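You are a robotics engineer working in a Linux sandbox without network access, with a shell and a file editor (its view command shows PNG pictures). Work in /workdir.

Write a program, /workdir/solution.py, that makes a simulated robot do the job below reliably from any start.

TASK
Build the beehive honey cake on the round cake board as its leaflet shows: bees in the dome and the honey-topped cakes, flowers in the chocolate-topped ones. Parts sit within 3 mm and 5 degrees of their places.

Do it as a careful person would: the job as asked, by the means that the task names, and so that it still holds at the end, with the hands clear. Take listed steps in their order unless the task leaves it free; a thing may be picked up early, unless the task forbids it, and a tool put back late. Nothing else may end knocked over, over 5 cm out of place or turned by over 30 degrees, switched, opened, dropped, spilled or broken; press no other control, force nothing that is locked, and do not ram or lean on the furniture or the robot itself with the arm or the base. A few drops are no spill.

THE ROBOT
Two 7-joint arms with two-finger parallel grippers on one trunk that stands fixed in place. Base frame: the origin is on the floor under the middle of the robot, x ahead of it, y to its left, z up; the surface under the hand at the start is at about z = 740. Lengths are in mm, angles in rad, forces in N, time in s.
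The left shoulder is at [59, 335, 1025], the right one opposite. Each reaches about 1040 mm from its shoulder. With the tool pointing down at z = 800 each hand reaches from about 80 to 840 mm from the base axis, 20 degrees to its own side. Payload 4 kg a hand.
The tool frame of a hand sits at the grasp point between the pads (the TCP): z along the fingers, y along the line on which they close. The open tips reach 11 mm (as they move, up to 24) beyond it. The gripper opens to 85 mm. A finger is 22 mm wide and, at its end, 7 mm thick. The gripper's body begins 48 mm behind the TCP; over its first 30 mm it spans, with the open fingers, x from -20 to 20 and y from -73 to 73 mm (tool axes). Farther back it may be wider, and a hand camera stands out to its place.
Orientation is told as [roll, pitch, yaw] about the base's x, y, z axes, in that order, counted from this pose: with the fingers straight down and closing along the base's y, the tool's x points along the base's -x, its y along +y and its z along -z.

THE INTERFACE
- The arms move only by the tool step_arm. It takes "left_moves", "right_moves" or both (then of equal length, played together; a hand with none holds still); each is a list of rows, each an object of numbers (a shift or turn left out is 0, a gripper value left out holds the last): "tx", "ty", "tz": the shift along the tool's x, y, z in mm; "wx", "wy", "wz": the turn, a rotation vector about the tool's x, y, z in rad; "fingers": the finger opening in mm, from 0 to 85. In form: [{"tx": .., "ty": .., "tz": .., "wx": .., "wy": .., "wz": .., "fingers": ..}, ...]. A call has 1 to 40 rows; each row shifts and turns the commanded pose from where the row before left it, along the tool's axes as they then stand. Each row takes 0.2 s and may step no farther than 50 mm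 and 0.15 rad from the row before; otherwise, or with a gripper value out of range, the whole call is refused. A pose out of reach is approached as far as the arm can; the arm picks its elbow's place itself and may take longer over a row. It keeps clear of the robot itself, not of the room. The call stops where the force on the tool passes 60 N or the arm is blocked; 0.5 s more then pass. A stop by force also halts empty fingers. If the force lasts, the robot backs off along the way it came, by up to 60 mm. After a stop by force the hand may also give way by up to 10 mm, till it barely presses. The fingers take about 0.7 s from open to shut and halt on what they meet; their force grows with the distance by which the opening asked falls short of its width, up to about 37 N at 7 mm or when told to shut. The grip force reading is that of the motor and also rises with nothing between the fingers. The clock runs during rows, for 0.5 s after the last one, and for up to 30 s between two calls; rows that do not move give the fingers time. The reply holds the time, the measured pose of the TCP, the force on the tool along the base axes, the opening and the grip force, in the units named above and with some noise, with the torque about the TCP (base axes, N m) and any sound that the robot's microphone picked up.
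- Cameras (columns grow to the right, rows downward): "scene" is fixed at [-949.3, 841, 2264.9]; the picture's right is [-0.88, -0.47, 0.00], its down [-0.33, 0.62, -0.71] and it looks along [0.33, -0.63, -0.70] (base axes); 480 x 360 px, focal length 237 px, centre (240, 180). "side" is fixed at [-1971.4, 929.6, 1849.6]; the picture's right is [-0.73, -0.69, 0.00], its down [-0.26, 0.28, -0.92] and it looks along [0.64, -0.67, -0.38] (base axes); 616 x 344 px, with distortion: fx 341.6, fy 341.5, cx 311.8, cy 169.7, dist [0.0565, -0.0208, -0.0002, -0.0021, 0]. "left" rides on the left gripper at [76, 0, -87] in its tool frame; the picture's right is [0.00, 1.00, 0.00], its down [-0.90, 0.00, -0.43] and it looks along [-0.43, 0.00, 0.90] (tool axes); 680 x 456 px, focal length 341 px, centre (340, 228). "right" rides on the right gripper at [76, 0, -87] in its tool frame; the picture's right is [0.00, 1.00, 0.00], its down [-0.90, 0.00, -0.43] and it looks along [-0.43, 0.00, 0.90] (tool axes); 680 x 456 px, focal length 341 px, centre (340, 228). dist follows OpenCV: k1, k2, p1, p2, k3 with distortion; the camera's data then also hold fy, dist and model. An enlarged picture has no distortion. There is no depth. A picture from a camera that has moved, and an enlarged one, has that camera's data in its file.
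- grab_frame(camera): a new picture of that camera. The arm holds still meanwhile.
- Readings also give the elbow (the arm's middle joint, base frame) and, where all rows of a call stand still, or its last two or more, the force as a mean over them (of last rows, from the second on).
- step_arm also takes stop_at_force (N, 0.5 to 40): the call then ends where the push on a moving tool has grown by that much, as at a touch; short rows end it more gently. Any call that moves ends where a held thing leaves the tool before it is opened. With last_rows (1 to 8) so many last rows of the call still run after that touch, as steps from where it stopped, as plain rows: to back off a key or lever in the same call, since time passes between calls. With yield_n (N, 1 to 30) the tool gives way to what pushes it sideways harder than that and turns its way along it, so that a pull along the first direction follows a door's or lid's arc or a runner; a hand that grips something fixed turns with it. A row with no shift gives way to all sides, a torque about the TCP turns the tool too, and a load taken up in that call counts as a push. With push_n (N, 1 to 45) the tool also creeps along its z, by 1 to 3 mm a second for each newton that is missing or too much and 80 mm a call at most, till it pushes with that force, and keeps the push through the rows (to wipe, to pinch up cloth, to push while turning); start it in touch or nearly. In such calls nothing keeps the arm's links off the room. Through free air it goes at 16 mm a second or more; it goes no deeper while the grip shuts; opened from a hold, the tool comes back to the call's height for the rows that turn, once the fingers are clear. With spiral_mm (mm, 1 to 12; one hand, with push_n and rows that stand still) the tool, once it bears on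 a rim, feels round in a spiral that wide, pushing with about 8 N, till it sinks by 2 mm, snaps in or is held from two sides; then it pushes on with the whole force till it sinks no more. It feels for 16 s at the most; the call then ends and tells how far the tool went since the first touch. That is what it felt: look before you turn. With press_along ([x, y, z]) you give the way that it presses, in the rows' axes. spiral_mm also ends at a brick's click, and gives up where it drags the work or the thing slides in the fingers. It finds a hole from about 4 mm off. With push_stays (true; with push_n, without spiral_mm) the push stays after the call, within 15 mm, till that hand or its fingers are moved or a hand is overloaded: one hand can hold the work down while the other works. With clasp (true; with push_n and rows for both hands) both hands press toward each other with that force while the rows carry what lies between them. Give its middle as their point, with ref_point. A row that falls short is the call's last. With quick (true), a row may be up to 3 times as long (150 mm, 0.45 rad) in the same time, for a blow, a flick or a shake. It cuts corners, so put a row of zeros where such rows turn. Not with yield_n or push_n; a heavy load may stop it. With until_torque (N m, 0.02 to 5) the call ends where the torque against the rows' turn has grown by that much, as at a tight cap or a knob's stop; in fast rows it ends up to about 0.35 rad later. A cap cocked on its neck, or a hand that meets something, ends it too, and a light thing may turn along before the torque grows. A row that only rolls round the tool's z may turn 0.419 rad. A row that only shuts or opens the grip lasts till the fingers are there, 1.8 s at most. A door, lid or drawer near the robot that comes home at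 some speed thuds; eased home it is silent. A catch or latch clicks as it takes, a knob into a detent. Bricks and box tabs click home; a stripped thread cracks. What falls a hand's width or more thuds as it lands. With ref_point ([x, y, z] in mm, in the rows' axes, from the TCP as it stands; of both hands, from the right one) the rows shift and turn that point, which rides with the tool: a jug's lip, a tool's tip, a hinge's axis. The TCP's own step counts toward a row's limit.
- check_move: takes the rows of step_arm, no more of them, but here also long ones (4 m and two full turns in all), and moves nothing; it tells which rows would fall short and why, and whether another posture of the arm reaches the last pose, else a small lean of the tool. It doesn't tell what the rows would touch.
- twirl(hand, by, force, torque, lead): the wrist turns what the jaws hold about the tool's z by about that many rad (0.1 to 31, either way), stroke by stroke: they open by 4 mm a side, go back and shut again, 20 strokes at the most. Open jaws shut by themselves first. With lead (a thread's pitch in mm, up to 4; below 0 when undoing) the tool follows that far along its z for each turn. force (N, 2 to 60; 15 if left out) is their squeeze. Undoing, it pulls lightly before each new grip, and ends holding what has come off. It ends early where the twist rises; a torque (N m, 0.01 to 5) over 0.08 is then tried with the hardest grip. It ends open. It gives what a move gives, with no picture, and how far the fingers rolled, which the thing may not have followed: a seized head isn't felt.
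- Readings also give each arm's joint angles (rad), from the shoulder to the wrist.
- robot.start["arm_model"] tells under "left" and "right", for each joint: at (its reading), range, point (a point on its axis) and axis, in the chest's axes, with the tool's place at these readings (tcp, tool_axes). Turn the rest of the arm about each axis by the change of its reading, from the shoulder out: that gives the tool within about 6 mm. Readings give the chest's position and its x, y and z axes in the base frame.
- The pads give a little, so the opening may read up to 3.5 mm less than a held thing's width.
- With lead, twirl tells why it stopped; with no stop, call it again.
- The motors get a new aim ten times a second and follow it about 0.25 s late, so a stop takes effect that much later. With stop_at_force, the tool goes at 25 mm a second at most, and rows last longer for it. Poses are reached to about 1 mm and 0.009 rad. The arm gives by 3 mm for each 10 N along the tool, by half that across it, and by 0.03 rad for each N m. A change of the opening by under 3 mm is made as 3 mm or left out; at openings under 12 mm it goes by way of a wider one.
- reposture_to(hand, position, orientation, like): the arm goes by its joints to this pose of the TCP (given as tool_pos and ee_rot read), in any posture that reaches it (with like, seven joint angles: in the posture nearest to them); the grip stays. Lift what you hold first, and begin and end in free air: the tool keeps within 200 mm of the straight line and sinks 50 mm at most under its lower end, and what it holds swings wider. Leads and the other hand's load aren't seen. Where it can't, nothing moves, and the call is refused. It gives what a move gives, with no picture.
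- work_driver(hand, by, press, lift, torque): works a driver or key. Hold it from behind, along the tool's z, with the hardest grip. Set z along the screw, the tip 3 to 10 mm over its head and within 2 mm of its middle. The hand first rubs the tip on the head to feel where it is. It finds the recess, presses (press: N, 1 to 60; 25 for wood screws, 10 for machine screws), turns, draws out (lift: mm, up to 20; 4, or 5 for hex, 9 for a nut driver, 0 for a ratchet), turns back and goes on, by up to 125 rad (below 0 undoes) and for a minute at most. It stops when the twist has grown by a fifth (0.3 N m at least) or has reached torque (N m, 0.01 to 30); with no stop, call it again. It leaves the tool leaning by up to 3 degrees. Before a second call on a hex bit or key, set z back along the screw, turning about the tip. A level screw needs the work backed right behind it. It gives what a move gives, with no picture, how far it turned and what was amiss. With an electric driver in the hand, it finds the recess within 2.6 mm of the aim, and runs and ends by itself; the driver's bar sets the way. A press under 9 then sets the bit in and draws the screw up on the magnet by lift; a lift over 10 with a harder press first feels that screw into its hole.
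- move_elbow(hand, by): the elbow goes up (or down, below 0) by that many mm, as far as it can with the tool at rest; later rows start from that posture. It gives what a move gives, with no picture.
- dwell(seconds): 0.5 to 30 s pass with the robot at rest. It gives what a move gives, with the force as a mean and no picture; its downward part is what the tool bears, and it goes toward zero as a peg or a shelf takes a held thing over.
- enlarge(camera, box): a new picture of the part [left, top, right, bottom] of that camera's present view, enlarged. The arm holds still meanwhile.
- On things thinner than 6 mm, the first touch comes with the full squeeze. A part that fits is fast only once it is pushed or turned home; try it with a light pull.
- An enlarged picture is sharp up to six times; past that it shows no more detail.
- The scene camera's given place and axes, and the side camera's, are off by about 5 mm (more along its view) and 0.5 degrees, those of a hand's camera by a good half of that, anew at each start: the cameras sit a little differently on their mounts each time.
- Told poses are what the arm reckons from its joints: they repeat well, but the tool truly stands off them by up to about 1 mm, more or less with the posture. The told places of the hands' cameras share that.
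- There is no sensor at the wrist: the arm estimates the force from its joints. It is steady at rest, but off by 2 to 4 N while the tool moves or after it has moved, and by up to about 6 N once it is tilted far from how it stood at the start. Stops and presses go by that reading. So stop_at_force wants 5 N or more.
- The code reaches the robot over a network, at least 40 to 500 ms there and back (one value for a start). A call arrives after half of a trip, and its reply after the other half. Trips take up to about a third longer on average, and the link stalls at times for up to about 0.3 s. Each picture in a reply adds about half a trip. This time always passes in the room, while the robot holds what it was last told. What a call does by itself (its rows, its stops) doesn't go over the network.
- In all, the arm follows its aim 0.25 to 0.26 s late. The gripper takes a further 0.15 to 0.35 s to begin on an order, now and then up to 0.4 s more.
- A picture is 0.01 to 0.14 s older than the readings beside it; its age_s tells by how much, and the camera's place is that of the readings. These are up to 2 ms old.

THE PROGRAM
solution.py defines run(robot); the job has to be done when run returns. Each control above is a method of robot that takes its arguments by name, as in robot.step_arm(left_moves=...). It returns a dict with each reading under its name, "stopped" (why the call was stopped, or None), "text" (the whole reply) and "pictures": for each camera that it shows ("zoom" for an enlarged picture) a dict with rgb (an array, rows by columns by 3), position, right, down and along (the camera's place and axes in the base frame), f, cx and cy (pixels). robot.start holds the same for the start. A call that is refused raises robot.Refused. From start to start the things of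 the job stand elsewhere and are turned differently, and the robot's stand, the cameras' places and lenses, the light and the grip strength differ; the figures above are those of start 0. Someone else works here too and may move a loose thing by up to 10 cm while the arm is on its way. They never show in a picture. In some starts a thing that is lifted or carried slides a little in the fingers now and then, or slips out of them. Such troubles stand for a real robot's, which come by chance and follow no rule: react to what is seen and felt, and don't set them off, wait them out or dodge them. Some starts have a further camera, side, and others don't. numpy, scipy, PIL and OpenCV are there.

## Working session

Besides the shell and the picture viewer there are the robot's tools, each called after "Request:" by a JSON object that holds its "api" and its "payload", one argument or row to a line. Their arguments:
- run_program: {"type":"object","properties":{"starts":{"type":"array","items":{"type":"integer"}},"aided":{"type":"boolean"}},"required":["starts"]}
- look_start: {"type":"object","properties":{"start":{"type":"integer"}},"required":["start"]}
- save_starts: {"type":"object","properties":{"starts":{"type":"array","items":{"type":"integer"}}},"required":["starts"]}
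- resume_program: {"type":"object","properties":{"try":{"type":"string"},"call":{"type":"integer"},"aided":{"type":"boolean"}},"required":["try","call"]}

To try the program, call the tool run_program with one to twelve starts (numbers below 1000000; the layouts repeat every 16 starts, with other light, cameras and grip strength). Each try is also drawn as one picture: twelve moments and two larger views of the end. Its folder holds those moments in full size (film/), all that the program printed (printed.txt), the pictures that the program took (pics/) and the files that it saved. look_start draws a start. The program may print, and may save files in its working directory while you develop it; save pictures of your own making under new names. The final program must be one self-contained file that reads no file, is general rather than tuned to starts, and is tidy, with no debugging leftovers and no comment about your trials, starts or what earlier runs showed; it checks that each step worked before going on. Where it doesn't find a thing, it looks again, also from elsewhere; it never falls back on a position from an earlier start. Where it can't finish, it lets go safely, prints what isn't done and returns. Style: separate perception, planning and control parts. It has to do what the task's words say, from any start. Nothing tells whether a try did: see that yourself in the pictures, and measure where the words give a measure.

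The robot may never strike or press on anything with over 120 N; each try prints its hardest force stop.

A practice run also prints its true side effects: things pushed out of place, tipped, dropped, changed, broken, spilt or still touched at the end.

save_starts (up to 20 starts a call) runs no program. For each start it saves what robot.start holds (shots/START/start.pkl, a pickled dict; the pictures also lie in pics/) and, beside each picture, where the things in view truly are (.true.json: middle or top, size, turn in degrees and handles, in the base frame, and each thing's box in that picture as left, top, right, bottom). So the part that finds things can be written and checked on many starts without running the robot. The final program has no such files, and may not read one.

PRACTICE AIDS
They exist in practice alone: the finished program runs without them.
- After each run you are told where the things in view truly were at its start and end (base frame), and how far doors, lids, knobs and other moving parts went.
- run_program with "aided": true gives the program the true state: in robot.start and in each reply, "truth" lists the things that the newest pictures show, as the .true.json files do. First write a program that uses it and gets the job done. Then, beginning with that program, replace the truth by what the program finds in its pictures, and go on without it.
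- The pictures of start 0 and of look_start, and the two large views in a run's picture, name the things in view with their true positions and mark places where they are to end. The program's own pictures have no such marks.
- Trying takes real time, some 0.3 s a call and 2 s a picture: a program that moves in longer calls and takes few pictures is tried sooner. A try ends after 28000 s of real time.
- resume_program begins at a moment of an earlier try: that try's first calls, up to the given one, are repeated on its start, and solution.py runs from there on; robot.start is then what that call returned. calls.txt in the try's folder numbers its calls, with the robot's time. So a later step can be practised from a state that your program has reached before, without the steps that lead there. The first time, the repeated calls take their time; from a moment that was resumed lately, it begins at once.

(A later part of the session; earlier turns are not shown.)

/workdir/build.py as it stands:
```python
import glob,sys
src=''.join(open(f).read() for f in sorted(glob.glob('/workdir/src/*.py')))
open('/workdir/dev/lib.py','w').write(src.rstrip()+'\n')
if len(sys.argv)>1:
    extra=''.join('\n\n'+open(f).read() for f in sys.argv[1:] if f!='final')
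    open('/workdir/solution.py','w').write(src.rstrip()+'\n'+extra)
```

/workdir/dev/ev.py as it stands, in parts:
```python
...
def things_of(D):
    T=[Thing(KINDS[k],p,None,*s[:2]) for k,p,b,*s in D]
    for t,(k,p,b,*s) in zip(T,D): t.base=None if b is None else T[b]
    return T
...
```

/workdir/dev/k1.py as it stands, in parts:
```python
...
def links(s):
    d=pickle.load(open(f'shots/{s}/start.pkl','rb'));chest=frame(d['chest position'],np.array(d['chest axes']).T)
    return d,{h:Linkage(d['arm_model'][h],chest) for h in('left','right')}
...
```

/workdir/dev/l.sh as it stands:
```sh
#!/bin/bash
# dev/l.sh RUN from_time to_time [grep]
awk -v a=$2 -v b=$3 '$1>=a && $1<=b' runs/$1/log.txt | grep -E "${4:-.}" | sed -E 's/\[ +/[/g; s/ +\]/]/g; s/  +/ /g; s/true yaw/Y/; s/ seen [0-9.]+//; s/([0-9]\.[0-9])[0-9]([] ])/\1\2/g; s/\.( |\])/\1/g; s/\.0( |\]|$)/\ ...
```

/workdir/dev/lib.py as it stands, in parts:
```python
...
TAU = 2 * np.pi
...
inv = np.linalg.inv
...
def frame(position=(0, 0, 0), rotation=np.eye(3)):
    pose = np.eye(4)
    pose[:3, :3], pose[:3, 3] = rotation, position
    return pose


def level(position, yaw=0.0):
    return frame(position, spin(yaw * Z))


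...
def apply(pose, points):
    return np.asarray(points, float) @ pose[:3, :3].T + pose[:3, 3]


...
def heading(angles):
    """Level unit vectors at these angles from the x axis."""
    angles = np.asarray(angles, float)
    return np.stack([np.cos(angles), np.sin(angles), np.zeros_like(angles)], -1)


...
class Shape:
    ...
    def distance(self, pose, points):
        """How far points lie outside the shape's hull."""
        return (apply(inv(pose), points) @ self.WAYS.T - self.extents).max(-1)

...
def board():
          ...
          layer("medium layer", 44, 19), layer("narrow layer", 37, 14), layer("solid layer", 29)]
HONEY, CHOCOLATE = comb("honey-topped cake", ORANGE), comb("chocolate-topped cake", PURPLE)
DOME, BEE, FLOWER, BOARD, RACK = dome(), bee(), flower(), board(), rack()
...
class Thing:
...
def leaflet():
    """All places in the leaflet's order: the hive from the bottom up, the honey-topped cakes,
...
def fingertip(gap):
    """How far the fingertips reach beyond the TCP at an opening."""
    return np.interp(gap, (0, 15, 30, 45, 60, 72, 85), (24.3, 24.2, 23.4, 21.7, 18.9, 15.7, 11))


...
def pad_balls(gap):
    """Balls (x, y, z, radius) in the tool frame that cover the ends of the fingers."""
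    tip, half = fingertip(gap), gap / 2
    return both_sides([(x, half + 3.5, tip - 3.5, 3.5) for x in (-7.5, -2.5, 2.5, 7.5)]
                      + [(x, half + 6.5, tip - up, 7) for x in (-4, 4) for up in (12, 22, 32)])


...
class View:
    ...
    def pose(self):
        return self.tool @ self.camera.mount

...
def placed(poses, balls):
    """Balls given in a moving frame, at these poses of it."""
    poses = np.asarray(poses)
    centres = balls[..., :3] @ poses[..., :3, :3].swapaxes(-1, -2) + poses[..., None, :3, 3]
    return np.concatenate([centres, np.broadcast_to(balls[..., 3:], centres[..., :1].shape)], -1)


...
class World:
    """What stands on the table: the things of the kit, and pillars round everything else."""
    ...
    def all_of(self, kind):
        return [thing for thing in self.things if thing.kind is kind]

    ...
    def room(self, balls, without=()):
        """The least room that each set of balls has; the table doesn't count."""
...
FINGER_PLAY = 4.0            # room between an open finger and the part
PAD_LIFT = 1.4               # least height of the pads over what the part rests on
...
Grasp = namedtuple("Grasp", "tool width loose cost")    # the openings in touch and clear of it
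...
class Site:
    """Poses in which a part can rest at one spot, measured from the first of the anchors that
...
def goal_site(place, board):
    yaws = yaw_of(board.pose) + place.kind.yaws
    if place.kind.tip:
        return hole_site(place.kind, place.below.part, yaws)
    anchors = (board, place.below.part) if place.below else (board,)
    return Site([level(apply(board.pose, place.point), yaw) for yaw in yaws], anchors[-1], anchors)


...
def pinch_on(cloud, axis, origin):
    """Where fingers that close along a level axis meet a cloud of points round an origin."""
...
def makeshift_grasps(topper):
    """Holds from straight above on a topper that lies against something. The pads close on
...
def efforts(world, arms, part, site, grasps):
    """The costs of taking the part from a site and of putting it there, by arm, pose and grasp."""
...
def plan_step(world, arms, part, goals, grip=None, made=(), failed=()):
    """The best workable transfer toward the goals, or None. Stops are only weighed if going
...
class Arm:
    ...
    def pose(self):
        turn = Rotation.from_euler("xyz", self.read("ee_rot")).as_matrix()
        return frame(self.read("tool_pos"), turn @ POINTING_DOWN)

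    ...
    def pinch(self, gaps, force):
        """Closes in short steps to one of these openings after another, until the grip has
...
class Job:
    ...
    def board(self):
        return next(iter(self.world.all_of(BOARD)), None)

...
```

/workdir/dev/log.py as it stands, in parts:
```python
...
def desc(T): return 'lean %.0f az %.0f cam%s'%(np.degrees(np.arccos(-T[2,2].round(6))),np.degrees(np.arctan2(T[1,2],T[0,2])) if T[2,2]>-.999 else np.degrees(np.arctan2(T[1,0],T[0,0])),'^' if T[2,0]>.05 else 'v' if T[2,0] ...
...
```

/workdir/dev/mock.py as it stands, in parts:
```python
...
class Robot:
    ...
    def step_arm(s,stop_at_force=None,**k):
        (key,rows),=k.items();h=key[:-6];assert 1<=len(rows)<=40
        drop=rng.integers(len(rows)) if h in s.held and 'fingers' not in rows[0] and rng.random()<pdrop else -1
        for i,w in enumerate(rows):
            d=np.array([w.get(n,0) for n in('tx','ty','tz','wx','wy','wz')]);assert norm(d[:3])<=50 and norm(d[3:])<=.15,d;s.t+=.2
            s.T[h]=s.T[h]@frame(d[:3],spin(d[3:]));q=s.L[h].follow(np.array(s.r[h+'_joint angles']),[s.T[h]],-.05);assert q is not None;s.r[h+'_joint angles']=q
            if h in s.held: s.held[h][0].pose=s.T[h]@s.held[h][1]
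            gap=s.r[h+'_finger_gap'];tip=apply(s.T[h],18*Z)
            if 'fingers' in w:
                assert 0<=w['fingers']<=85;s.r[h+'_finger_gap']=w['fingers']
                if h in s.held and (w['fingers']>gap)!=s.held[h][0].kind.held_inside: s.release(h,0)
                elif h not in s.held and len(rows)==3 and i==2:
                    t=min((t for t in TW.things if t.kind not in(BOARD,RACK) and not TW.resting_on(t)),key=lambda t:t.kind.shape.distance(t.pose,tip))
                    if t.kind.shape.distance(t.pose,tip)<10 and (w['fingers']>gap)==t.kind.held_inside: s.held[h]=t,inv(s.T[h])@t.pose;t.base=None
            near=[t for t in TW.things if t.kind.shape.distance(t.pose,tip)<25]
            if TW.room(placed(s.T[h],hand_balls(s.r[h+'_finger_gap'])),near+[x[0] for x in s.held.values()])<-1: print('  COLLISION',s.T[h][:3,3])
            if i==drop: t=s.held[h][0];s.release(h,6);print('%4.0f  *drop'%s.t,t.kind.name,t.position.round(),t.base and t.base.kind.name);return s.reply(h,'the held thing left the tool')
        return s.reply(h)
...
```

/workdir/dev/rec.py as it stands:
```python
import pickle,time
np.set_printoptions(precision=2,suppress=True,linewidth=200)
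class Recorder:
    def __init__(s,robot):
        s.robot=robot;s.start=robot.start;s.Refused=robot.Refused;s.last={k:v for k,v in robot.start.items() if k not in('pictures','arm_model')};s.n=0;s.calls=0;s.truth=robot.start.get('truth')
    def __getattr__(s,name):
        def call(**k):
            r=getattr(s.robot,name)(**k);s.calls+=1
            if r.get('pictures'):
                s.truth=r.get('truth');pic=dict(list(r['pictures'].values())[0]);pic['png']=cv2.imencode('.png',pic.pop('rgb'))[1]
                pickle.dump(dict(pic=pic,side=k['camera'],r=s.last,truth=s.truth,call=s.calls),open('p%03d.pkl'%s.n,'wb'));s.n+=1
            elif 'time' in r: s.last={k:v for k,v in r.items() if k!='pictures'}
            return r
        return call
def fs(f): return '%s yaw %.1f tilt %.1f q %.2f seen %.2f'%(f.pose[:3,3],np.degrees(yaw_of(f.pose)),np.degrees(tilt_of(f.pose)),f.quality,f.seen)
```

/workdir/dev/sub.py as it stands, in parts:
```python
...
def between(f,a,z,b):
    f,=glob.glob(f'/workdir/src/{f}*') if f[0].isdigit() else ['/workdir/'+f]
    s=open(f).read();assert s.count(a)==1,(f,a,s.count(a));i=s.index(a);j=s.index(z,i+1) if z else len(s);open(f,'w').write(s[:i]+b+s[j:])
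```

```bash
cd /workdir && for r in 36 38 39 42 43 45 47; do echo == $r; dev/l.sh 029_start$r 0 3000 'PLAN|MISHAP|gap asked|LAID|STUDY' | grep -B2 -A1 MISHAP | grep -v "^--" | cut -c1-125 | sed 's/the held thing left the tool/LEFT/; s/-topped cake//; s/stopped in //' | head -${N:-38}; done
```

```text
== 36
 175 c102 gap asked 32.8 is 33.1 force 0.1
 180 c106 PLAN widest plain layer [689 300 740] 0s left cost 0.1 w35.3 lean 0 az 0 cam- > goal lean 0 az -30 cam-
 185 c108 MISHAP the widest plain layer isn't where it was
 193 c112 STUDY p54 1s widest pl [689 300 740] [661.7 315 738.9] yaw -9 tilt 0.2 q 0.9 ERR [-0.3 0.1 -1] Y -93 tilt 0 foot 74
 835 c465 gap asked 13.2 is 14.1 force 1.5
 848 c473 gap asked 21.6 is 21.7 force 0.1
 850 c475 MISHAP the sugar bee isn't where it was
 862 c479 STUDY p164 17s sugar bee [380 100 751] NONE ERR [-15.2 6.2 1.5] Y 135 tilt 90 foot 738
== 38
 265 c156 gap asked 8 is 8 force 0
 267 c158 PLAN narrow layer [790 -55 740] 0s right cost 0.6 w74 lean 26 az 0 cam^ > goal lean 26 az 61 cam^
 285 c165 MISHAP row 3 (right hand): LEFT
 286 c166 gap asked 68.3 is 69.2 force 2.5
 298 c174 gap asked 82 is 82.8 force 0.1
 300 c176 PLAN solid layer [800 -323 740] 0s right cost 0.6 w58 lean 26 az 45 cam^ > goal lean 26 az 61 cam^
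 313 c182 MISHAP row 3 (right hand): LEFT
 314 c183 gap asked 52.3 is 53.6 force 1.5
 329 c193 PLAN dome [787 -216 740] 0s right cost 0.6 w40 lean 26 az -30 cam^ > goal lean 26 az 46 cam^
 340 c199 gap asked 36 is 31.5 force 16.3
 341 c200 MISHAP row 1 (right hand): LEFT
 343 c202 PLAN dome [787 -216 791] 1s None
 392 c226 gap asked 48 is 48.3 force 0.1
 394 c228 PLAN honey [691 -247 740] 0s right cost 4.1 w44 lean 0 az -10 cam- > table lean 0 az 37 cam-
 406 c234 MISHAP row 3 (right hand): LEFT
 407 c235 gap asked 39.6 is 40.3 force 1.4
 422 c244 PLAN honey [400 120 740] 0s left cost 1 w44 lean 0 az -22 cam- > goal lean 0 az 1 cam-
 439 c251 gap asked 39.6 is 36.9 force 21.4
 440 c252 MISHAP row 2 (left hand): LEFT
 442 c254 PLAN honey [398 119 785] 0s left cost 0.4 w44 HELD > goal lean 1 az 1 cam-
 458 c263 PLAN honey [510 -363 740] 0s left cost 1.3 w44 lean 26 az -58 cam^ > goal lean 26 az 61 cam^
 472 c269 gap asked 39.6 is 35.7 force 17.9
 473 c270 MISHAP row 3 (left hand): LEFT
 475 c272 PLAN honey [510 -363 786] 0s left cost 0.9 w44 HELD > goal lean 27 az 62 cam^
 487 c279 gap asked 52 is 52.4 force 0.1
 490 c281 PLAN honey [712 -167 740] 0s right cost 1 w44 lean 15 az -18 cam^ > goal lean 15 az 1 cam^
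 510 c289 MISHAP row 3 (right hand): LEFT
 511 c290 gap asked 39.6 is 40.3 force 1.4
 524 c297 gap asked 52 is 52.4 force 0.2
 527 c299 PLAN chocolate [648 -54 740] 0s left cost 1.6 w44 lean 0 az -7 cam- > goal lean 0 az 1 cam-
 548 c307 MISHAP row 3 (left hand): LEFT
 549 c308 gap asked 39.6 is 40.7 force 2.4
 562 c317 PLAN chocolate [369 -96 740] 0s left cost 0.5 w44 lean 0 az -106 cam- > goal lean 0 az 61 cam-
 576 c323 gap asked 39.6 is 35.7 force 16.9
 576 c324 MISHAP row 1 (left hand): LEFT
 578 c326 PLAN chocolate [369 -97 787] 0s left cost 0.4 w44 HELD > goal lean 0 az 61 cam-
 592 c332 gap asked 52 is 52.1 force 0.1
 595 c334 PLAN chocolate [629 -167 740] 0s right cost 1 w44 lean 15 az 85 cam^ > goal lean 15 az 61 cam^
== 39
 229 c155 PLAN narrow layer [694 -130 740] 0s left cost 0.7 w74 lean 26 az -60 cam^ > goal lean 26 az -74 cam^
 237 c161 gap asked 68.3 is 62.9 force 11.4
 238 c162 MISHAP row 2 (left hand): LEFT
 240 c164 PLAN narrow layer [693 -133 788] 0s left cost 0.6 w74 HELD > goal lean 25 az -74 cam^
 248 c170 gap asked 82 is 81.9 force 0.1
 250 c172 PLAN solid layer [679 -309 740] 0s right cost 0.4 w58 lean 15 az -45 cam^ > goal lean 15 az 31 cam^
 267 c180 MISHAP row 3 (right hand): LEFT
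 268 c181 gap asked 52.3 is 52.4 force 10.4
 269 c182 MISHAP row 3 (right hand): LEFT
 271 c184 PLAN solid layer [680 -311 783] 0s right cost 0.3 w58 HELD > goal lean 13 az 44 cam^
 687 c428 gap asked 21.6 is 21.8 force 0.1
 689 c430 PLAN sugar bee [565 -133 747] 3s right cost 12.3 w22.8 lean 0 az 30 cam- > table lean 0 az 75 cam-
 701 c433 MISHAP the sugar bee isn't where it was
 707 c437 STUDY p153 16s sugar bee [565 -133 747] NONE 
== 42
 265 c176 PLAN solid layer [792 -372 740] 0s right cost 0.3 w58 lean 15 az -0 cam^ > goal lean 15 az 45 cam^
 275 c182 gap asked 52.3 is 53.3 force 3
 277 c183 MISHAP row 5 (right hand): LEFT
 278 c185 gap asked 66 is 66.4 force 0
 278 c185 MISHAP the solid layer isn't where it was
 286 c191 STUDY p80 0s solid lay [791 -371 740] [791 -371.3 740] yaw 0.1 tilt 0 q 1 ERR [0.1 0.7 0] Y -176 tilt 0 foot 740
 457 c293 PLAN chocolate [536 -440 740] 0s right cost 3.2 w44 lean 15 az 56 cam^ > goal lean 15 az 60 cam^
 469 c300 gap asked 39.6 is 40.3 force 3.7
 470 c301 MISHAP row 6 (right hand): LEFT
 472 c303 gap asked 52 is 52 force 0.1
 472 c303 MISHAP the chocolate isn't where it was
 483 c309 STUDY p116 0s chocolate [538 -443 740] [537.7 -443.3 740] yaw 27.2 tilt 0 q 0.9 ERR [-0.2 0.6 0] Y -153 tilt 0 foot
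== 43
 302 c199 PLAN honey [601 -424 740] 0s right cost 4.7 w44 lean 0 az -33 cam- > table lean 0 az 37 cam-
 313 c205 gap asked 39.6 is 40 force 8.6
 314 c206 MISHAP row 3 (right hand): LEFT
 316 c208 PLAN honey [601 -424 781] 0s right cost 4.6 w44 HELD > table lean 0 az 37 cam-
 373 c232 PLAN honey [339 4 740] 0s left cost 1 w44 lean 0 az -44 cam- > goal lean 0 az -59 cam-
 385 c238 gap asked 39.6 is 40 force 8.7
 386 c239 MISHAP row 3 (left hand): LEFT
 388 c241 PLAN honey [339 4 780] 0s left cost 0.7 w44 HELD > goal lean 6 az 64 cam^
 430 c268 PLAN chocolate [673 -270 740] 0s right cost 6.3 w44 lean 0 az -8 cam- > table lean 0 az 60 cam-
 445 c275 gap asked 39.6 is 40 force 3
 447 c276 MISHAP row 3 (right hand): LEFT
 448 c278 PLAN chocolate [658 -267 785] 0s right cost 6.6 w44 HELD > table lean 39 az 127 cam^
 457 c281 MISHAP row 6 (right hand): LEFT
 458 c283 PLAN chocolate [460 160 780] 0s right cost 6.3 w44 HELD > table lean 1 az 37 cam-
 514 c314 gap asked 52 is 52.1 force 0
 516 c316 PLAN chocolate [456 -72 740] 0s left cost 0.4 w44 lean 0 az -44 cam- > goal lean 0 az 61 cam-
 521 c318 MISHAP the chocolate isn't where it was
 530 c322 STUDY p119 2s chocolate [456 -72 740] NONE ERR [15 -73.8 0] Y 38 tilt 0 foot 740
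 544 c328 PLAN chocolate [441 2 740] 0s left cost 0.5 w44 lean 0 az -112 cam- > goal lean 0 az 61 cam-
 553 c334 gap asked 39.6 is 40 force 3.1
 554 c335 MISHAP row 4 (left hand): LEFT
 557 c338 gap asked 52 is 52.1 force 0
 557 c338 MISHAP the chocolate isn't where it was
 571 c344 STUDY p128 0s chocolate [441 1 740] [441.1 1.4 740] yaw 37.3 tilt 0 q 0.9 ERR [0.2 -0.6 0] Y 37 tilt 0 foot 740
== 45
 132 c80 PLAN doorway layer [453 443 740] 0s left cost 0.6 w41.8 lean 0 az 33 cam- > goal lean 0 az -45 cam-
 149 c87 gap asked 45.8 is 45.6 force 0.2
 159 c94 MISHAP row 5 (left hand): the force on the tool changed by as much as was asked
 162 c96 PLAN doorway layer [568 105 810] 0s left cost 0 w41.8 HELD > goal lean 0 az -45 cam-
 163 c98 MISHAP the board isn't where it was
 174 c102 gap asked 32.8 is 32.8 force 0.1
 324 c188 gap asked 8 is 8.1 force 0.1
 326 c190 PLAN narrow layer [834 -192 740] 0s right cost 1.8 w74 lean 35 az 60 cam^ > goal lean 35 az 90 cam^
 343 c197 MISHAP row 3 (right hand): LEFT
 344 c198 gap asked 68.3 is 68.9 force 1.6
== 47
 709 c411 gap asked 30.9 is 31.6 force 0
 711 c413 PLAN sugar bee [629 -25 747] 1s right cost 7.5 w22.8 lean 35 az -73 cam^ > goal lean 50 az -4 camv
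 722 c416 MISHAP the sugar bee isn't where it was
 731 c420 STUDY p145 9s sugar bee [629 -25 747] [629.6 -24 746.3] yaw -160.9 tilt 89.2 q 0.9 ERR [-0 0.4 -0.7] Y -168 tilt 90
```

```bash
cd /workdir && export OMP_NUM_THREADS=1 && tail -3 runs/029_start38/printed.txt; sed -n 197,203p runs/029_start38/calls.txt | cut -c1-220; dev/l.sh 029_start38 335 394 | cut -c1-140; dev/l.sh 029_start43 440 475 | cut -c1-140; cat > dev/p8.py <<'E'
from dev.p4 import *
rim,origin=part.footprint,part.position
G=list(makeshift_grasps(part));o=efforts(W,arms,part,Site([part.pose],part.base),G)[0][:,0].min(0)
for i in np.argsort(o+[g.cost for g in G])[:16]:
    g=G[i];T=part.pose@g.tool;q=apply(inv(T),rim)
    print('%.1f+%.1f'%(o[i],g.cost),desc(T),'off %.1f'%inv(g.tool)[0,3],'ang %.0f'%np.degrees(np.arcsin(inv(g.tool)[1,0])),np.array([[q[abs(q[:,0])<11+p,1].min(),q[abs(q[:,0])<11+p,1].max()] for p in (2,1,0,-1,-2)]).T.round(1).tolist(),'room %.1f'%W.room(placed(T,pad_balls(g.loose)),[part]))
E
python3 build.py; python3 -m dev.p8 029_start35 449 513 -301
```

```text
sugar bee: the sugar bee isn't where it was
sugar flower: the sugar flower isn't where it was
Not in place: 1 x sugar bee, 3 x sugar flower
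197 335.5 s enlarge
198 338.6 s step_arm
199 340.3 s step_arm
200 341.1 s step_arm
201 343.3 s step_arm
202 343.5 s enlarge
203 350.3 s step_arm
 335 c197 p82 dome [787.6 -216.1 740] yaw 0 tilt 0 q 0.9 d [-0 0 0] ERR [0.7 -0.2 -0.1] Y -141 tilt 0 foot 740
 339 c198 lowered off [0.3 -0.9 -0.5] F [-1.7 0.1 -0.6] gap 48.3 grip 0.1
 340 c199 gap asked 36 is 31.5 force 16.3
 341 c200 MISHAP stopped in row 1 (right hand): the held thing left the tool
 343 c202 p83 held q 0.7 d [1.1 -0 -1.7] turn [-0.2 -4.6 -0.1] ERR [1.1 -0.6 -0] Y -140 tilt 0 foot 791
 343 c202 PLAN dome [787 -216 791] 1s None
 355 c204 lowered off [-387.6 336.4 0.4] F [-2.5 0.7 0.1] gap 36.9 grip 1.5
 356 c205 gap asked 48 is 47.5 force 0
 358 c206 LAID DOWN
 366 c210 p84 dome [399.3 121 741.8] yaw 0 tilt 4.6 q 0.8 d [-0.2 0.5 -1.5] ERR [0.1 0.7 1.7] Y -138 tilt 0 foot 740
 366 c210 p85 dome [399 120 741.8] yaw 0 tilt 4.6 q 0.7 d [-0.5 -0.5 -1.5] ERR [-0.2 -0.4 1.7] Y -138 tilt 0 foot 740
 366 c210 STUDY p84 0s dome [400 121 743] [399.7 120.2 740.2] yaw -0 tilt 0.1 q 0.9 ERR [-0.2 0.3 0.1] Y -138 tilt 0 foot 740
 366 c210 PLAN dome [400 120 740] 0s right cost 0.7 w40 lean 26 az 120 cam^ > goal lean 26 az 46 cam^
 369 c212 p86 dome [399.6 120.5 740.2] yaw -0 tilt 0 q 0.9 d [-0.1 0.3 0] ERR [-0.3 0.5 0.1] Y -138 tilt 0 foot 740
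 371 c214 p87 dome [399.5 120.5 740.2] yaw -0 tilt 0 q 0.9 d [-0.1 0 0] ERR [-0.4 0.5 0.1] Y -138 tilt 0 foot 740
 375 c215 lowered off [0 0.2 -0] F [0.8 0.2 -2.1] gap 47.5 grip 0
 376 c216 gap asked 36 is 36.5 force 1.7
 382 c219 p88 held q 0.8 d [0.4 -0.1 -0.5] turn [0.8 -2.6 0.4] ERR [1 0.7 0.5] Y 149 tilt 0 foot 906
 382 c219 p88 board [636.6 147.2 766] yaw -88.8 tilt 0 q 0.9 d [-0.2 0.4 0] ERR [-0.4 0.2 0] Y -89 tilt 0 foot 740
 384 c221 p89 held q 0.8 d [-0.1 -0 0.1] turn [0.3 0 0.1] ERR [0.1 0.7 0.7] Y 149 tilt 3 foot 864
 384 c221 p89 board [636.7 147.1 766] yaw -88.8 tilt 0 q 0.9 d [0.2 -0.1 0] ERR [-0.2 0.2 0] Y -89 tilt 0 foot 740
 390 c225 lowered off [0.3 -0.1 -0.3] F [1.1 0.2 -0.1] gap 36.5 grip 1.9
 392 c226 gap asked 48 is 48.3 force 0.1
 394 c228 p90 dome [636.8 147 856] yaw -73.8 tilt 0 q 0.9 d [0.1 -0.2 0] ERR [-0.1 -0 -0.1] Y 149 tilt 0 foot 856
 394 c228 CHECK dome 0.2/0 True
 394 c228 FILL 6 dome True
 394 c228 PLAN honey-topped cake [691 -247 740] 0s right cost 4.1 w44 lean 0 az -10 cam- > table lean 0 az 37 cam-
 441 c273 p106 chocolate [673.4 -269.5 740] yaw 22.3 tilt 0 q 0.9 d [-0.1 -0.1 0] ERR [0.5 0.5 0] Y -158 tilt 0 foot 740
 444 c274 lowered off [-0.9 -0.3 -0.2] F [-0.6 1.1 1.5] gap 52.9 grip 0
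 445 c275 gap asked 39.6 is 40 force 3
 447 c276 MISHAP stopped in row 3 (right hand): the held thing left the tool
 448 c278 p107 held q 0.5 d [-16.8 -0.1 4.4] turn [0.5 -38.9 -0.1] ERR [-5.4 0.5 11.5] Y -158 tilt 0 foot 770
 448 c278 PLAN chocolate-topped cake [658 -267 785] 0s right cost 6.6 w44 HELD > table lean 39 az 127 cam^
 455 c280 p108 held q 0.5 d [16.5 -0 9.8] turn [0.4 26.4 -0.6] ERR [-0.2 1.1 6.9] Y -16 tilt 39 foot 768
 457 c281 MISHAP stopped in row 6 (right hand): the held thing left the tool
 458 c283 p109 held q 0.9 d [-1 0.3 4.2] turn [-0.7 11.7 0.7] ERR [-0.7 0.2 0.3] Y -23 tilt 11 foot 773
 458 c283 PLAN chocolate-topped cake [460 160 780] 0s right cost 6.3 w44 HELD > table lean 1 az 37 cam-
 463 c285 p110 held q 0.8 d [-0.1 -0.2 0.1] turn [1.1 -0.8 0.6] ERR [0 0.8 0.4] Y -112 tilt 0 foot 790
 465 c287 p111 held q 0.8 d [-0 -0.1 0] turn [0.3 -0 0.1] ERR [0 0.6 0.5] Y -112 tilt 1 foot 749
 468 c289 lowered off [0.6 -0.1 0.4] F [-1.6 0.7 0.3] gap 40.5 grip 1.7
 469 c290 gap asked 52 is 52.4 force 0
 471 c292 p112 chocolate [377 20.2 740] yaw 75.4 tilt 0 q 0.9 d [-2.9 0.2 0] ERR [0.1 0.2 0] Y -105 tilt 0 foot 740
 471 c292 PLAN chocolate-topped cake [377 20 740] 0s left cost 3.2 w44 lean 15 az -135 cam^ > goal lean 15 az 1 cam^
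0.7+8.7 lean  0 az    9 cam- off 12.0 ang -29 [[-10.1, -10.1, -10.1, -10.1, -10.1], [10.3, 10.1, 9.8, 9.3, 8.6]] room 9.2
3.9+7.9 lean  0 az   -9 cam- off 6.0 ang -12 [[-17.5, -17.5, -17.5, -17.5, -16.6], [17.5, 17.5, 17.5, 17.5, 17.5]] room 1.4
2.2+10.2 lean  0 az   -0 cam- off 3.0 ang -21 [[-17.3, -17.3, -17.3, -16.9, -16.3], [17.3, 17.3, 17.3, 17.3, 17.3]] room 3.8
3.1+10.8 lean  0 az   -0 cam- off 1.5 ang -21 [[-17.3, -17.3, -17.3, -17.3, -17.2], [17.3, 17.3, 17.3, 17.3, 17.3]] room 2.3
4.7+10.8 lean  0 az   -0 cam- off -0.0 ang -21 [[-17.3, -17.3, -17.3, -17.3, -17.3], [17.3, 17.3, 17.3, 17.3, 17.3]] room 0.8
inf+3.7 lean  0 az   72 cam- off 1.5 ang -82 [[-11.3, -11.3, -11.3, -11.3, -11.3], [11.3, 11.3, 11.3, 11.3, 11.3]] room -16.8
inf+3.7 lean  0 az   72 cam- off 0.0 ang -82 [[-11.3, -11.3, -11.3, -11.3, -11.3], [11.3, 11.3, 11.3, 11.3, 11.3]] room -17.1
inf+3.7 lean  0 az   72 cam- off -1.5 ang -82 [[-11.3, -11.3, -11.3, -11.3, -11.3], [11.3, 11.3, 11.3, 11.3, 11.3]] room -17.1
inf+3.7 lean  0 az   72 cam- off -3.0 ang -82 [[-11.3, -11.3, -11.3, -11.3, -11.3], [11.3, 11.3, 11.3, 11.3, 11.3]] room -17.1
inf+3.7 lean  0 az   72 cam- off -4.5 ang -82 [[-11.3, -11.3, -11.3, -11.3, -11.3], [11.3, 11.3, 11.3, 11.3, 11.3]] room -17.1
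inf+3.7 lean  0 az   72 cam- off -6.0 ang -82 [[-11.3, -11.3, -11.3, -11.3, -11.3], [11.3, 11.3, 11.3, 11.3, 11.3]] room -17.1
inf+3.7 lean  0 az   72 cam- off -7.5 ang -82 [[-11.3, -11.3, -11.3, -11.3, -11.3], [11.3, 11.3, 11.3, 11.3, 11.3]] room -17.1
inf+3.6 lean  0 az   72 cam- off -9.0 ang -82 [[-11.3, -11.3, -11.3, -11.3, -11.3], [11.3, 11.3, 11.3, 11.3, 11.2]] room -17.1
inf+3.5 lean  0 az   63 cam- off -9.0 ang -81 [[-11.3, -11.3, -11.3, -11.2, -11.1], [11.3, 11.3, 11.3, 11.3, 11.3]] room -17.1
inf+3.5 lean  0 az   63 cam- off -10.5 ang -81 [[-11.3, -11.3, -11.2, -11.0, -10.6], [11.3, 11.3, 11.3, 11.3, 11.2]] room -17.1
inf+3.6 lean  0 az   72 cam- off 10.5 ang -82 [[-11.3, -11.3, -11.3, -11.1, -10.9], [11.3, 11.3, 11.3, 11.3, 11.1]] room -14.0
```

```bash
cd /workdir && export OMP_NUM_THREADS=1 && python3 - <<'E'
from dev.sub import *
between('34','''        pinch = pinch_on(rim[beside < 1], axis, origin)''','def grasps_of','''        pinch = pinch_on(rim[beside < 1], axis, origin)
        sure = pinch_on(rim[beside < -1.5] * (1, 1, 0), axis, origin)
        slope, skew = (pinch.width - sure.width) / 2.5, 2 * sure.spread / max(sure.width, 1)
        if sure.width > 10 and slope < 0.6 and skew < 0.3 and pinch.centre[2] > topper.floor + 4.5:
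            point = origin + turn @ (offset, (pinch.centre - origin) @ axis, 0)
            point[2] = max(topper.floor + PAD_LIFT, origin[2] - 8) + fingertip(pinch.width)
            yield Grasp(inv(topper.pose) @ frame(point, turn), pinch.width,
                        pinch.width + 2 * FINGER_PLAY, 2.5 + 2 * pinch.cost + 6 * (slope + skew))


''')
E
python3 build.py; sed -i 's/\[:16\]/[:6]/' dev/p8.py; python3 -m dev.p8 029_start35 449 513 -301;  python3 -m dev.p8 029_start38 383 555 39; python3 build.py dev/rec.py dev/_state.py dev/log.py
```

```text
0.5+10.4 lean  0 az   -0 cam- off 12.0 ang -21 [[-10.2, -9.5, -9.5, -9.5, -9.5], [9.8, 9.6, 9.1, 8.6, 8.0]] room 12.8
0.7+10.8 lean  0 az    9 cam- off 12.0 ang -29 [[-10.1, -10.1, -10.1, -10.1, -10.1], [10.3, 10.1, 9.8, 9.3, 8.6]] room 9.2
1.2+10.5 lean  0 az   18 cam- off 13.5 ang -38 [[-10.5, -10.5, -10.5, -10.5, -10.4], [10.9, 10.4, 10.1, 9.4, 8.6]] room 6.9
1.3+10.7 lean  0 az    9 cam- off 9.0 ang -29 [[-12.0, -10.8, -9.7, -9.7, -9.7], [10.9, 10.9, 10.9, 10.7, 10.5]] room 6.2
3.1+9.1 lean  0 az   -0 cam- off 1.5 ang -21 [[-17.3, -17.3, -17.3, -17.3, -17.2], [17.3, 17.3, 17.3, 17.3, 17.3]] room 2.3
3.9+8.5 lean  0 az   -9 cam- off 6.0 ang -12 [[-17.5, -17.5, -17.5, -17.5, -16.6], [17.5, 17.5, 17.5, 17.5, 17.5]] room 1.4
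1.1+8.5 lean  0 az   72 cam- off 13.5 ang -11 [[-17.5, -17.5, -17.5, -17.5, -17.4], [17.5, 17.5, 17.5, 17.5, 17.5]] room 6.0
1.1+8.5 lean  0 az -108 cam- off -13.5 ang 11 [[-17.5, -17.5, -17.5, -17.5, -17.5], [17.5, 17.5, 17.5, 17.5, 17.4]] room 6.0
1.5+8.5 lean  0 az   72 cam- off 12.0 ang -11 [[-17.5, -17.5, -17.5, -17.5, -17.5], [17.5, 17.5, 17.5, 17.5, 17.5]] room 4.6
1.6+8.5 lean  0 az -108 cam- off -12.0 ang 11 [[-17.5, -17.5, -17.5, -17.5, -17.5], [17.5, 17.5, 17.5, 17.5, 17.5]] room 4.6
0.7+9.8 lean  0 az   63 cam- off 12.0 ang -20 [[-17.4, -17.4, -17.4, -17.4, -17.4], [17.4, 17.4, 17.4, 17.4, 17.4]] room 8.1
0.8+9.8 lean  0 az -117 cam- off -12.0 ang 20 [[-17.4, -17.4, -17.4, -17.4, -17.4], [17.4, 17.4, 17.4, 17.4, 17.4]] room 8.1
```

Request:
{"api": "resume_program", "payload": {
  "try": "029_start38",
  "call": 383,
  "aided": true
}}

```text
start 38: the program ran to its end; ended at 1290 s after 296 calls; force stops 0; side effects: none; picture: runs/031_start38/film.png
truly, at the start (base frame, mm): round cake board middle [637.0, 147.0, 753.0], turned -89.0 degrees; doorway cake layer middle [586.0, 485.0, 748.0], turned -102.0 degrees; widest plain cake layer middle [748.0, 353.0, 748.0], turned -91.0 degrees; wide cake layer middle [768.0, 511.0, 748.0], turned -1.0 degrees; medium cake layer middle [563.0, 338.0, 748.0], turned -86.0 degrees; narrow cake layer middle [790.0, -55.0, 748.0], turned -90.0 degrees; solid cake layer middle [800.0, -324.0, 748.0], turned -145.0 degrees; glazed cake dome middle [787.0, -216.0, 751.0], turned -141.0 degrees; honey-topped comb cake middle [690.0, -247.0, 756.0], turned -99.0 degrees; chocolate-topped comb cake middle [648.0, -55.0, 756.0], turned -97.0 degrees; honey-topped comb cake middle [712.0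, -167.0, 756.0], turned -109.0 degrees; chocolate-topped comb cake middle [628.0, -166.0, 756.0], turned -64.0 degrees; honey-topped comb cake middle [510.0, -363.0, 756.0], turned 153.0 degrees; chocolate-topped comb cake middle [369.0, -96.0, 756.0], turned -76.0 degrees; sugar bee middle [488.0, -215.0, 747.0], turned 152.0 degrees; sugar flower middle [457.0, 50.0, 756.0], turned 126.0 degrees
truly, at the end (base frame, mm): round cake board middle [637.0, 147.0, 753.0], turned -89.0 degrees; doorway cake layer middle [636.0, 147.0, 768.0], turned -89.0 degrees; widest plain cake layer middle [637.0, 147.0, 784.0], turned -104.0 degrees; wide cake layer middle [638.0, 147.0, 800.0], turned -14.0 degrees; medium cake layer middle [636.0, 147.0, 816.0], turned -99.0 degrees; narrow cake layer middle [636.0, 147.0, 832.0], turned -28.0 degrees; solid cake layer middle [636.0, 147.0, 848.0], turned -130.0 degrees; glazed cake dome middle [636.0, 147.0, 867.0], turned 149.0 degrees; honey-topped comb cake middle [714.0, 194.0, 776.0], turned -29.0 degrees; chocolate-topped comb cake middle [716.0, 103.0, 776.0], turned -89.0 degrees; honey-topped comb cake middle [556.0, 190.0, 776.0], turned -89.0 degrees; chocolate-topped comb cake middle [559.0, 99.0, 776.0], turned -89.0 degrees; honey-topped comb cake middle [639.0, 57.0, 776.0], turned -89.0 degrees; chocolate-topped comb cake middle [635.0, 237.0, 776.0], turned 91.0 degrees; sugar flower middle [635.0, 237.0, 790.0], turned -161.0 degrees; sugar flower middle [559.0, 99.0, 790.0], turned -89.0 degrees
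sugar bee: the sugar bee isn't where it was
```

```bash
cd /workdir && export OMP_NUM_THREADS=1; dev/l.sh 031_start38 0 800 | cut -c1-140 | head -24; dev/l.sh 031_start38 0 2000 'MISHAP|INSPECT|PLAN' | cut -c1-190; dev/l.sh 029_start38 965 990 | cut -c1-140;  dev/l.sh 029_start47 711 732 | cut -c1-140
```

```text
 714 c2 PLAN sugar bee [555 39 746] 5s left cost 19.5 w35 lean 0 az -108 cam- > table lean 0 az 4 cam-
 720 c4 p2 sugar bee [554.5 39 745.9] yaw 89.3 tilt 90.2 q 0.8 d [-0.3 -0.2 0] ERR [-0 -0.2 -1] Y 83 tilt 90 foot 738
 722 c6 p3 sugar bee [554.5 38.7 745.9] yaw 88.5 tilt 89.7 q 0.8 d [0 -0.4 0] ERR [0 -0.5 -1.1] Y 83 tilt 90 foot 738
 725 c7 lowered off [-0 0.2 0.5] F [-1.5 -2 -0.5] gap 42.9 grip 0
 727 c8 gap asked 34.9 is 35 force 0.1
 729 c9 gap asked 34.6 is 35 force 0.1
 731 c10 gap asked 34.3 is 35 force 0
 732 c11 gap asked 34 is 35 force 0.1
 734 c12 gap asked 33.7 is 35 force 2.1
 740 c15 p4 held q 0.9 d [-0.3 -0.3 -0.3] turn [0.3 2.1 -0] ERR [-0.1 0.5 -0.2] Y -164 tilt 91 foot 790
 742 c17 p5 held q 0.9 d [0.2 -0 -0.2] turn [0.2 0.5 0.2] ERR [0.3 0.6 -0.4] Y -164 tilt 91 foot 760
 746 c18 lowered off [0.2 0.4 0.4] F [-1.6 -2 -0.6] gap 35 grip 1.9
 747 c19 gap asked 43 is 43.3 force 0.1
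 749 c21 p6 sugar bee [461.1 -39.8 747.1] yaw -158.3 tilt 89.8 q 0.9 d [1.1 0.2 0] ERR [-0 -0.2 0.1] Y -164 tilt 90 foot 738
 749 c21 PLAN sugar bee [461 -40 747] 4s right cost 6.7 w22.8 lean 35 az -74 camv > hold lean 55 az 99 cam^
 764 c24 p7 sugar bee [460.6 -39.4 747.1] yaw -155.6 tilt 89.9 q 0.9 d [-0.5 0.4 0] ERR [-0.5 0.2 0.1] Y -164 tilt 90 foot 738
 766 c26 p8 sugar bee [460.8 -40.2 747.1] yaw -155.3 tilt 90.2 q 0.9 d [0.2 -0.8 0] ERR [-0.3 -0.6 0.1] Y -164 tilt 90 foot 738
 769 c27 lowered off [0.4 0.3 -0] F [-0.7 1.4 -1.5] gap 30.8 grip 0.1
 770 c28 gap asked 22.7 is 22.8 force 0.6
 772 c29 gap asked 22.4 is 22.8 force 0.2
 774 c30 gap asked 22.1 is 22.8 force 2.2
 780 c33 p9 held q 0.8 d [0.9 -0.1 0.1] turn [0.2 0 -0.2] ERR [-0.1 -0.1 0.8] Y -164 tilt 0 foot 837
 780 c33 p9 honey-top [638.5 56.2 760] yaw 150.7 tilt 0 q 0.8 d [-2.1 -0.1 0] ERR [-0.4 0.2 0] Y -89 tilt 0 foot 760
 782 c35 p10 held q 0.9 d [-0 -0 0] turn [-0.1 -0.1 -0] ERR [-0.2 -0.2 0.4] Y -164 tilt 0 foot 796
 714 c2 PLAN sugar bee [555 39 746] 5s left cost 19.5 w35 lean 0 az -108 cam- > table lean 0 az 4 cam-
 749 c21 PLAN sugar bee [461 -40 747] 4s right cost 6.7 w22.8 lean 35 az -74 camv > hold lean 55 az 99 cam^
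 790 c41 PLAN sugar bee [639 57 798] 0s left cost 0.1 w22.9 lean 0 az -75 cam- > goal lean 0 az 1 cam-
 826 c59 PLAN sugar bee [660 -377 747] 4s right cost 10.4 w22.9 lean 0 az -61 cam- > table lean 0 az 119 cam-
 866 c79 PLAN sugar bee [458 -41 748] 4s right cost 7.2 w22.5 lean 35 az -58 camv > hold lean 55 az 101 cam^
 897 c97 PLAN sugar bee [639 57 798] 0s left cost 0.5 w22.9 lean 0 az -90 cam- > goal lean 1 az 1 cam-
 938 c117 PLAN sugar bee [905 -108 747] 3s right cost 15.3 w20.1 lean 42 az 50 cam^ > table lean 42 az 118 cam^
 997 c145 PLAN sugar bee [419 118 747] 4s right cost 8 w22.5 lean 35 az -23 camv > hold lean 55 az -4 cam^
1030 c162 PLAN sugar bee [557 191 798] 0s left cost 1.7 w13.7 lean 0 az 75 cam- > goal lean 1 az -89 cam-
1069 c179 PLAN sugar bee [490 -208 747] 1s right cost 4.4 w22.9 lean 35 az -115 camv > goal lean 51 az 3 cam^
1082 c184 MISHAP the sugar bee isn't where it was
1092 c189 PLAN sugar bee [491 -208 747] 3s right cost 9.3 w22.6 lean 35 az -118 camv > hold lean 56 az -8 cam^
1135 c208 PLAN sugar bee [556 191 798] 0s left cost 1 w13.6 lean 0 az -87 cam- > goal lean 1 az 91 cam-
1173 c226 PLAN sugar flower [615 -225 768] 0s left cost 2.2 w22.2 lean 26 az -27 cam^ > goal lean 27 az 1 cam^
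1200 c242 PLAN sugar flower [458 49 768] 0s left cost 0.4 w22.2 lean 0 az -0 cam- > goal lean 2 az 73 cam-
1226 c257 PLAN sugar flower [860 -195 768] 0s right cost 1.5 w22.1 lean 26 az 18 cam^ > goal lean 27 az 102 cam^
1284 c295 INSPECT 0.4/0.4 0.7/0 1.1/0 0.4/0 0.3/0 0.0/0 0.1/0 0.7/0.4 0.8/0.2 0.7/0.1 0.1/0.1 0.8/0.5 0.5/0.1 0.3/1.1 0.5/2.5 0.2/2.1 0.3/0.9 0.0/0.3 0.2/0.4 0.1/0.3
 965 c506 p168 sugar bee [714.5 193.9 798] yaw -89.4 tilt 1.1 q 0.9 d [1 0.1 0] ERR [226.5 409 44.4] Y 152 tilt 90 foot 738
 965 c506 CHECK sugar bee 1.0/1.4 True
 965 c506 FILL 14 sugar bee True
 965 c506 PLAN sugar bee [490 -208 747] 1s right cost 5.7 w22.9 lean 35 az -115 camv > goal lean 51 az 3 cam^
 975 c509 p169 sugar bee [490.8 -207.7 747] yaw -25.9 tilt 89.7 q 0.6 d [0.4 0.2 0] ERR [-0 1.2 -0] Y 152 tilt 90 foot 738
 977 c511 p170 sugar bee NONE ERR [-0 1.2 -0] Y 152 tilt 90 foot 738
 977 c511 MISHAP the sugar bee isn't where it was
 987 c516 p171 sugar bee [490.8 -208 747] yaw -31.7 tilt 88.8 q 0.6 d [0 -0.3 0] ERR [-0.1 1 -0.1] Y 152 tilt 90 foot 738
 987 c516 p172 sugar bee NONE ERR [-0 1.2 -0] Y 152 tilt 90 foot 738
 987 c516 STUDY p171 8s sugar bee [491 -208 747] [491 -208.4 746.8] yaw 159.7 tilt 90.7 q 0.9 ERR [-0.1 0.7 -0.1] Y 152 tilt 90 foot 738
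 987 c516 PLAN sugar bee [491 -208 747] 4s right cost 8.9 w22.7 lean 35 az -118 camv > hold lean 56 az -8 cam^
 711 c413 p143 sugar bee [733.2 195.1 798] yaw -90.1 tilt 0.4 q 0.9 d [-0.2 -0.1 0] ERR [102.2 226.2 44.4] Y -168 tilt 90 foot 738
 711 c413 CHECK sugar bee 0.2/0.4 True
 711 c413 FILL 14 sugar bee True
 711 c413 PLAN sugar bee [629 -25 747] 1s right cost 7.5 w22.8 lean 35 az -73 cam^ > goal lean 50 az -4 camv
 722 c416 p144 sugar bee NONE ERR [-0.2 -0.3 -0.5] Y -168 tilt 90 foot 738
 722 c416 MISHAP the sugar bee isn't where it was
 731 c420 p145 sugar bee NONE ERR [-0.2 -0.3 -0.5] Y -168 tilt 90 foot 738
 731 c420 p146 sugar bee NONE ERR [-0.2 -0.3 -0.5] Y -168 tilt 90 foot 738
 731 c420 STUDY p145 9s sugar bee [629 -25 747] [629.6 -24 746.3] yaw -160.9 tilt 89.2 q 0.9 ERR [-0 0.4 -0.7] Y -168 tilt 90 foot 738
 731 c420 PLAN sugar bee [630 -24 746] 3s left cost 10.5 w22.7 lean 35 az -78 cam^ > hold lean 54 az -97 camv
```

```bash
cd /workdir && export OMP_NUM_THREADS=1 && python3 build.py && cat > dev/p9.py <<'E'
# toppers lying on the laden board: is there a plan?
from dev.ev import *
from dev.p1 import FA,links,desc
S=pickle.load(open('runs/029_start35/ck449.pkl','rb'));W=World();W.things=things_of(S['things']);d,L=links(0);arms=[FA(h,L[h]) for h in L]
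P=leaflet()
for pl,i in zip(P,S['parts']): pl.part=None if i is None else W.things[i]
W.things=[t for t in W.things if not t.kind.tip or t.base];rack,board=W.all_of(RACK)[0],W.all_of(BOARD)[0]
rng=np.random.default_rng(int(sys.argv[1]));kind=(BEE,FLOWER)[int(sys.argv[1])%2];out=[]
while len(out)<24:
    lie=[r for r in kind.rests if r[2,2]<.8][0 if rng.random()<.5 else 16];r=rng.uniform(62,120)
    pose=level(board.position+r*heading(rng.uniform(0,TAU)),rng.uniform(0,TAU))@lie
    if min(w.kind.shape.distance(w.pose,apply(pose,kind.shape.cloud)).min() for w in W.things if w is not board)<0: continue
    t=Thing(kind,pose,board);W.things.append(t)
    st=plan_step(W,arms,t,[goal_site(P[16 if kind is BEE else 17],board)]);out.append('r%.0f:%s'%(r,st and '%.0f'%st.cost));W.things.remove(t)
print(kind.name,*sorted(out))
E
python3 -m dev.p9 0 & python3 -m dev.p9 1; wait
```

```text
sugar bee r100:9 r103:13 r104:17 r105:11 r107:8 r107:None r109:9 r110:10 r110:None r112:11 r115:None r116:10 r116:7 r117:10 r118:12 r120:None r73:None r76:None r78:21 r82:None r92:10 r96:17 r97:12 r99:11
sugar flower r102:7 r102:8 r106:9 r106:9 r107:12 r108:15 r110:12 r111:13 r113:7 r115:6 r117:7 r117:8 r118:9 r118:9 r118:9 r118:None r72:None r78:None r80:24 r80:None r87:None r92:10 r92:5 r97:16
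```

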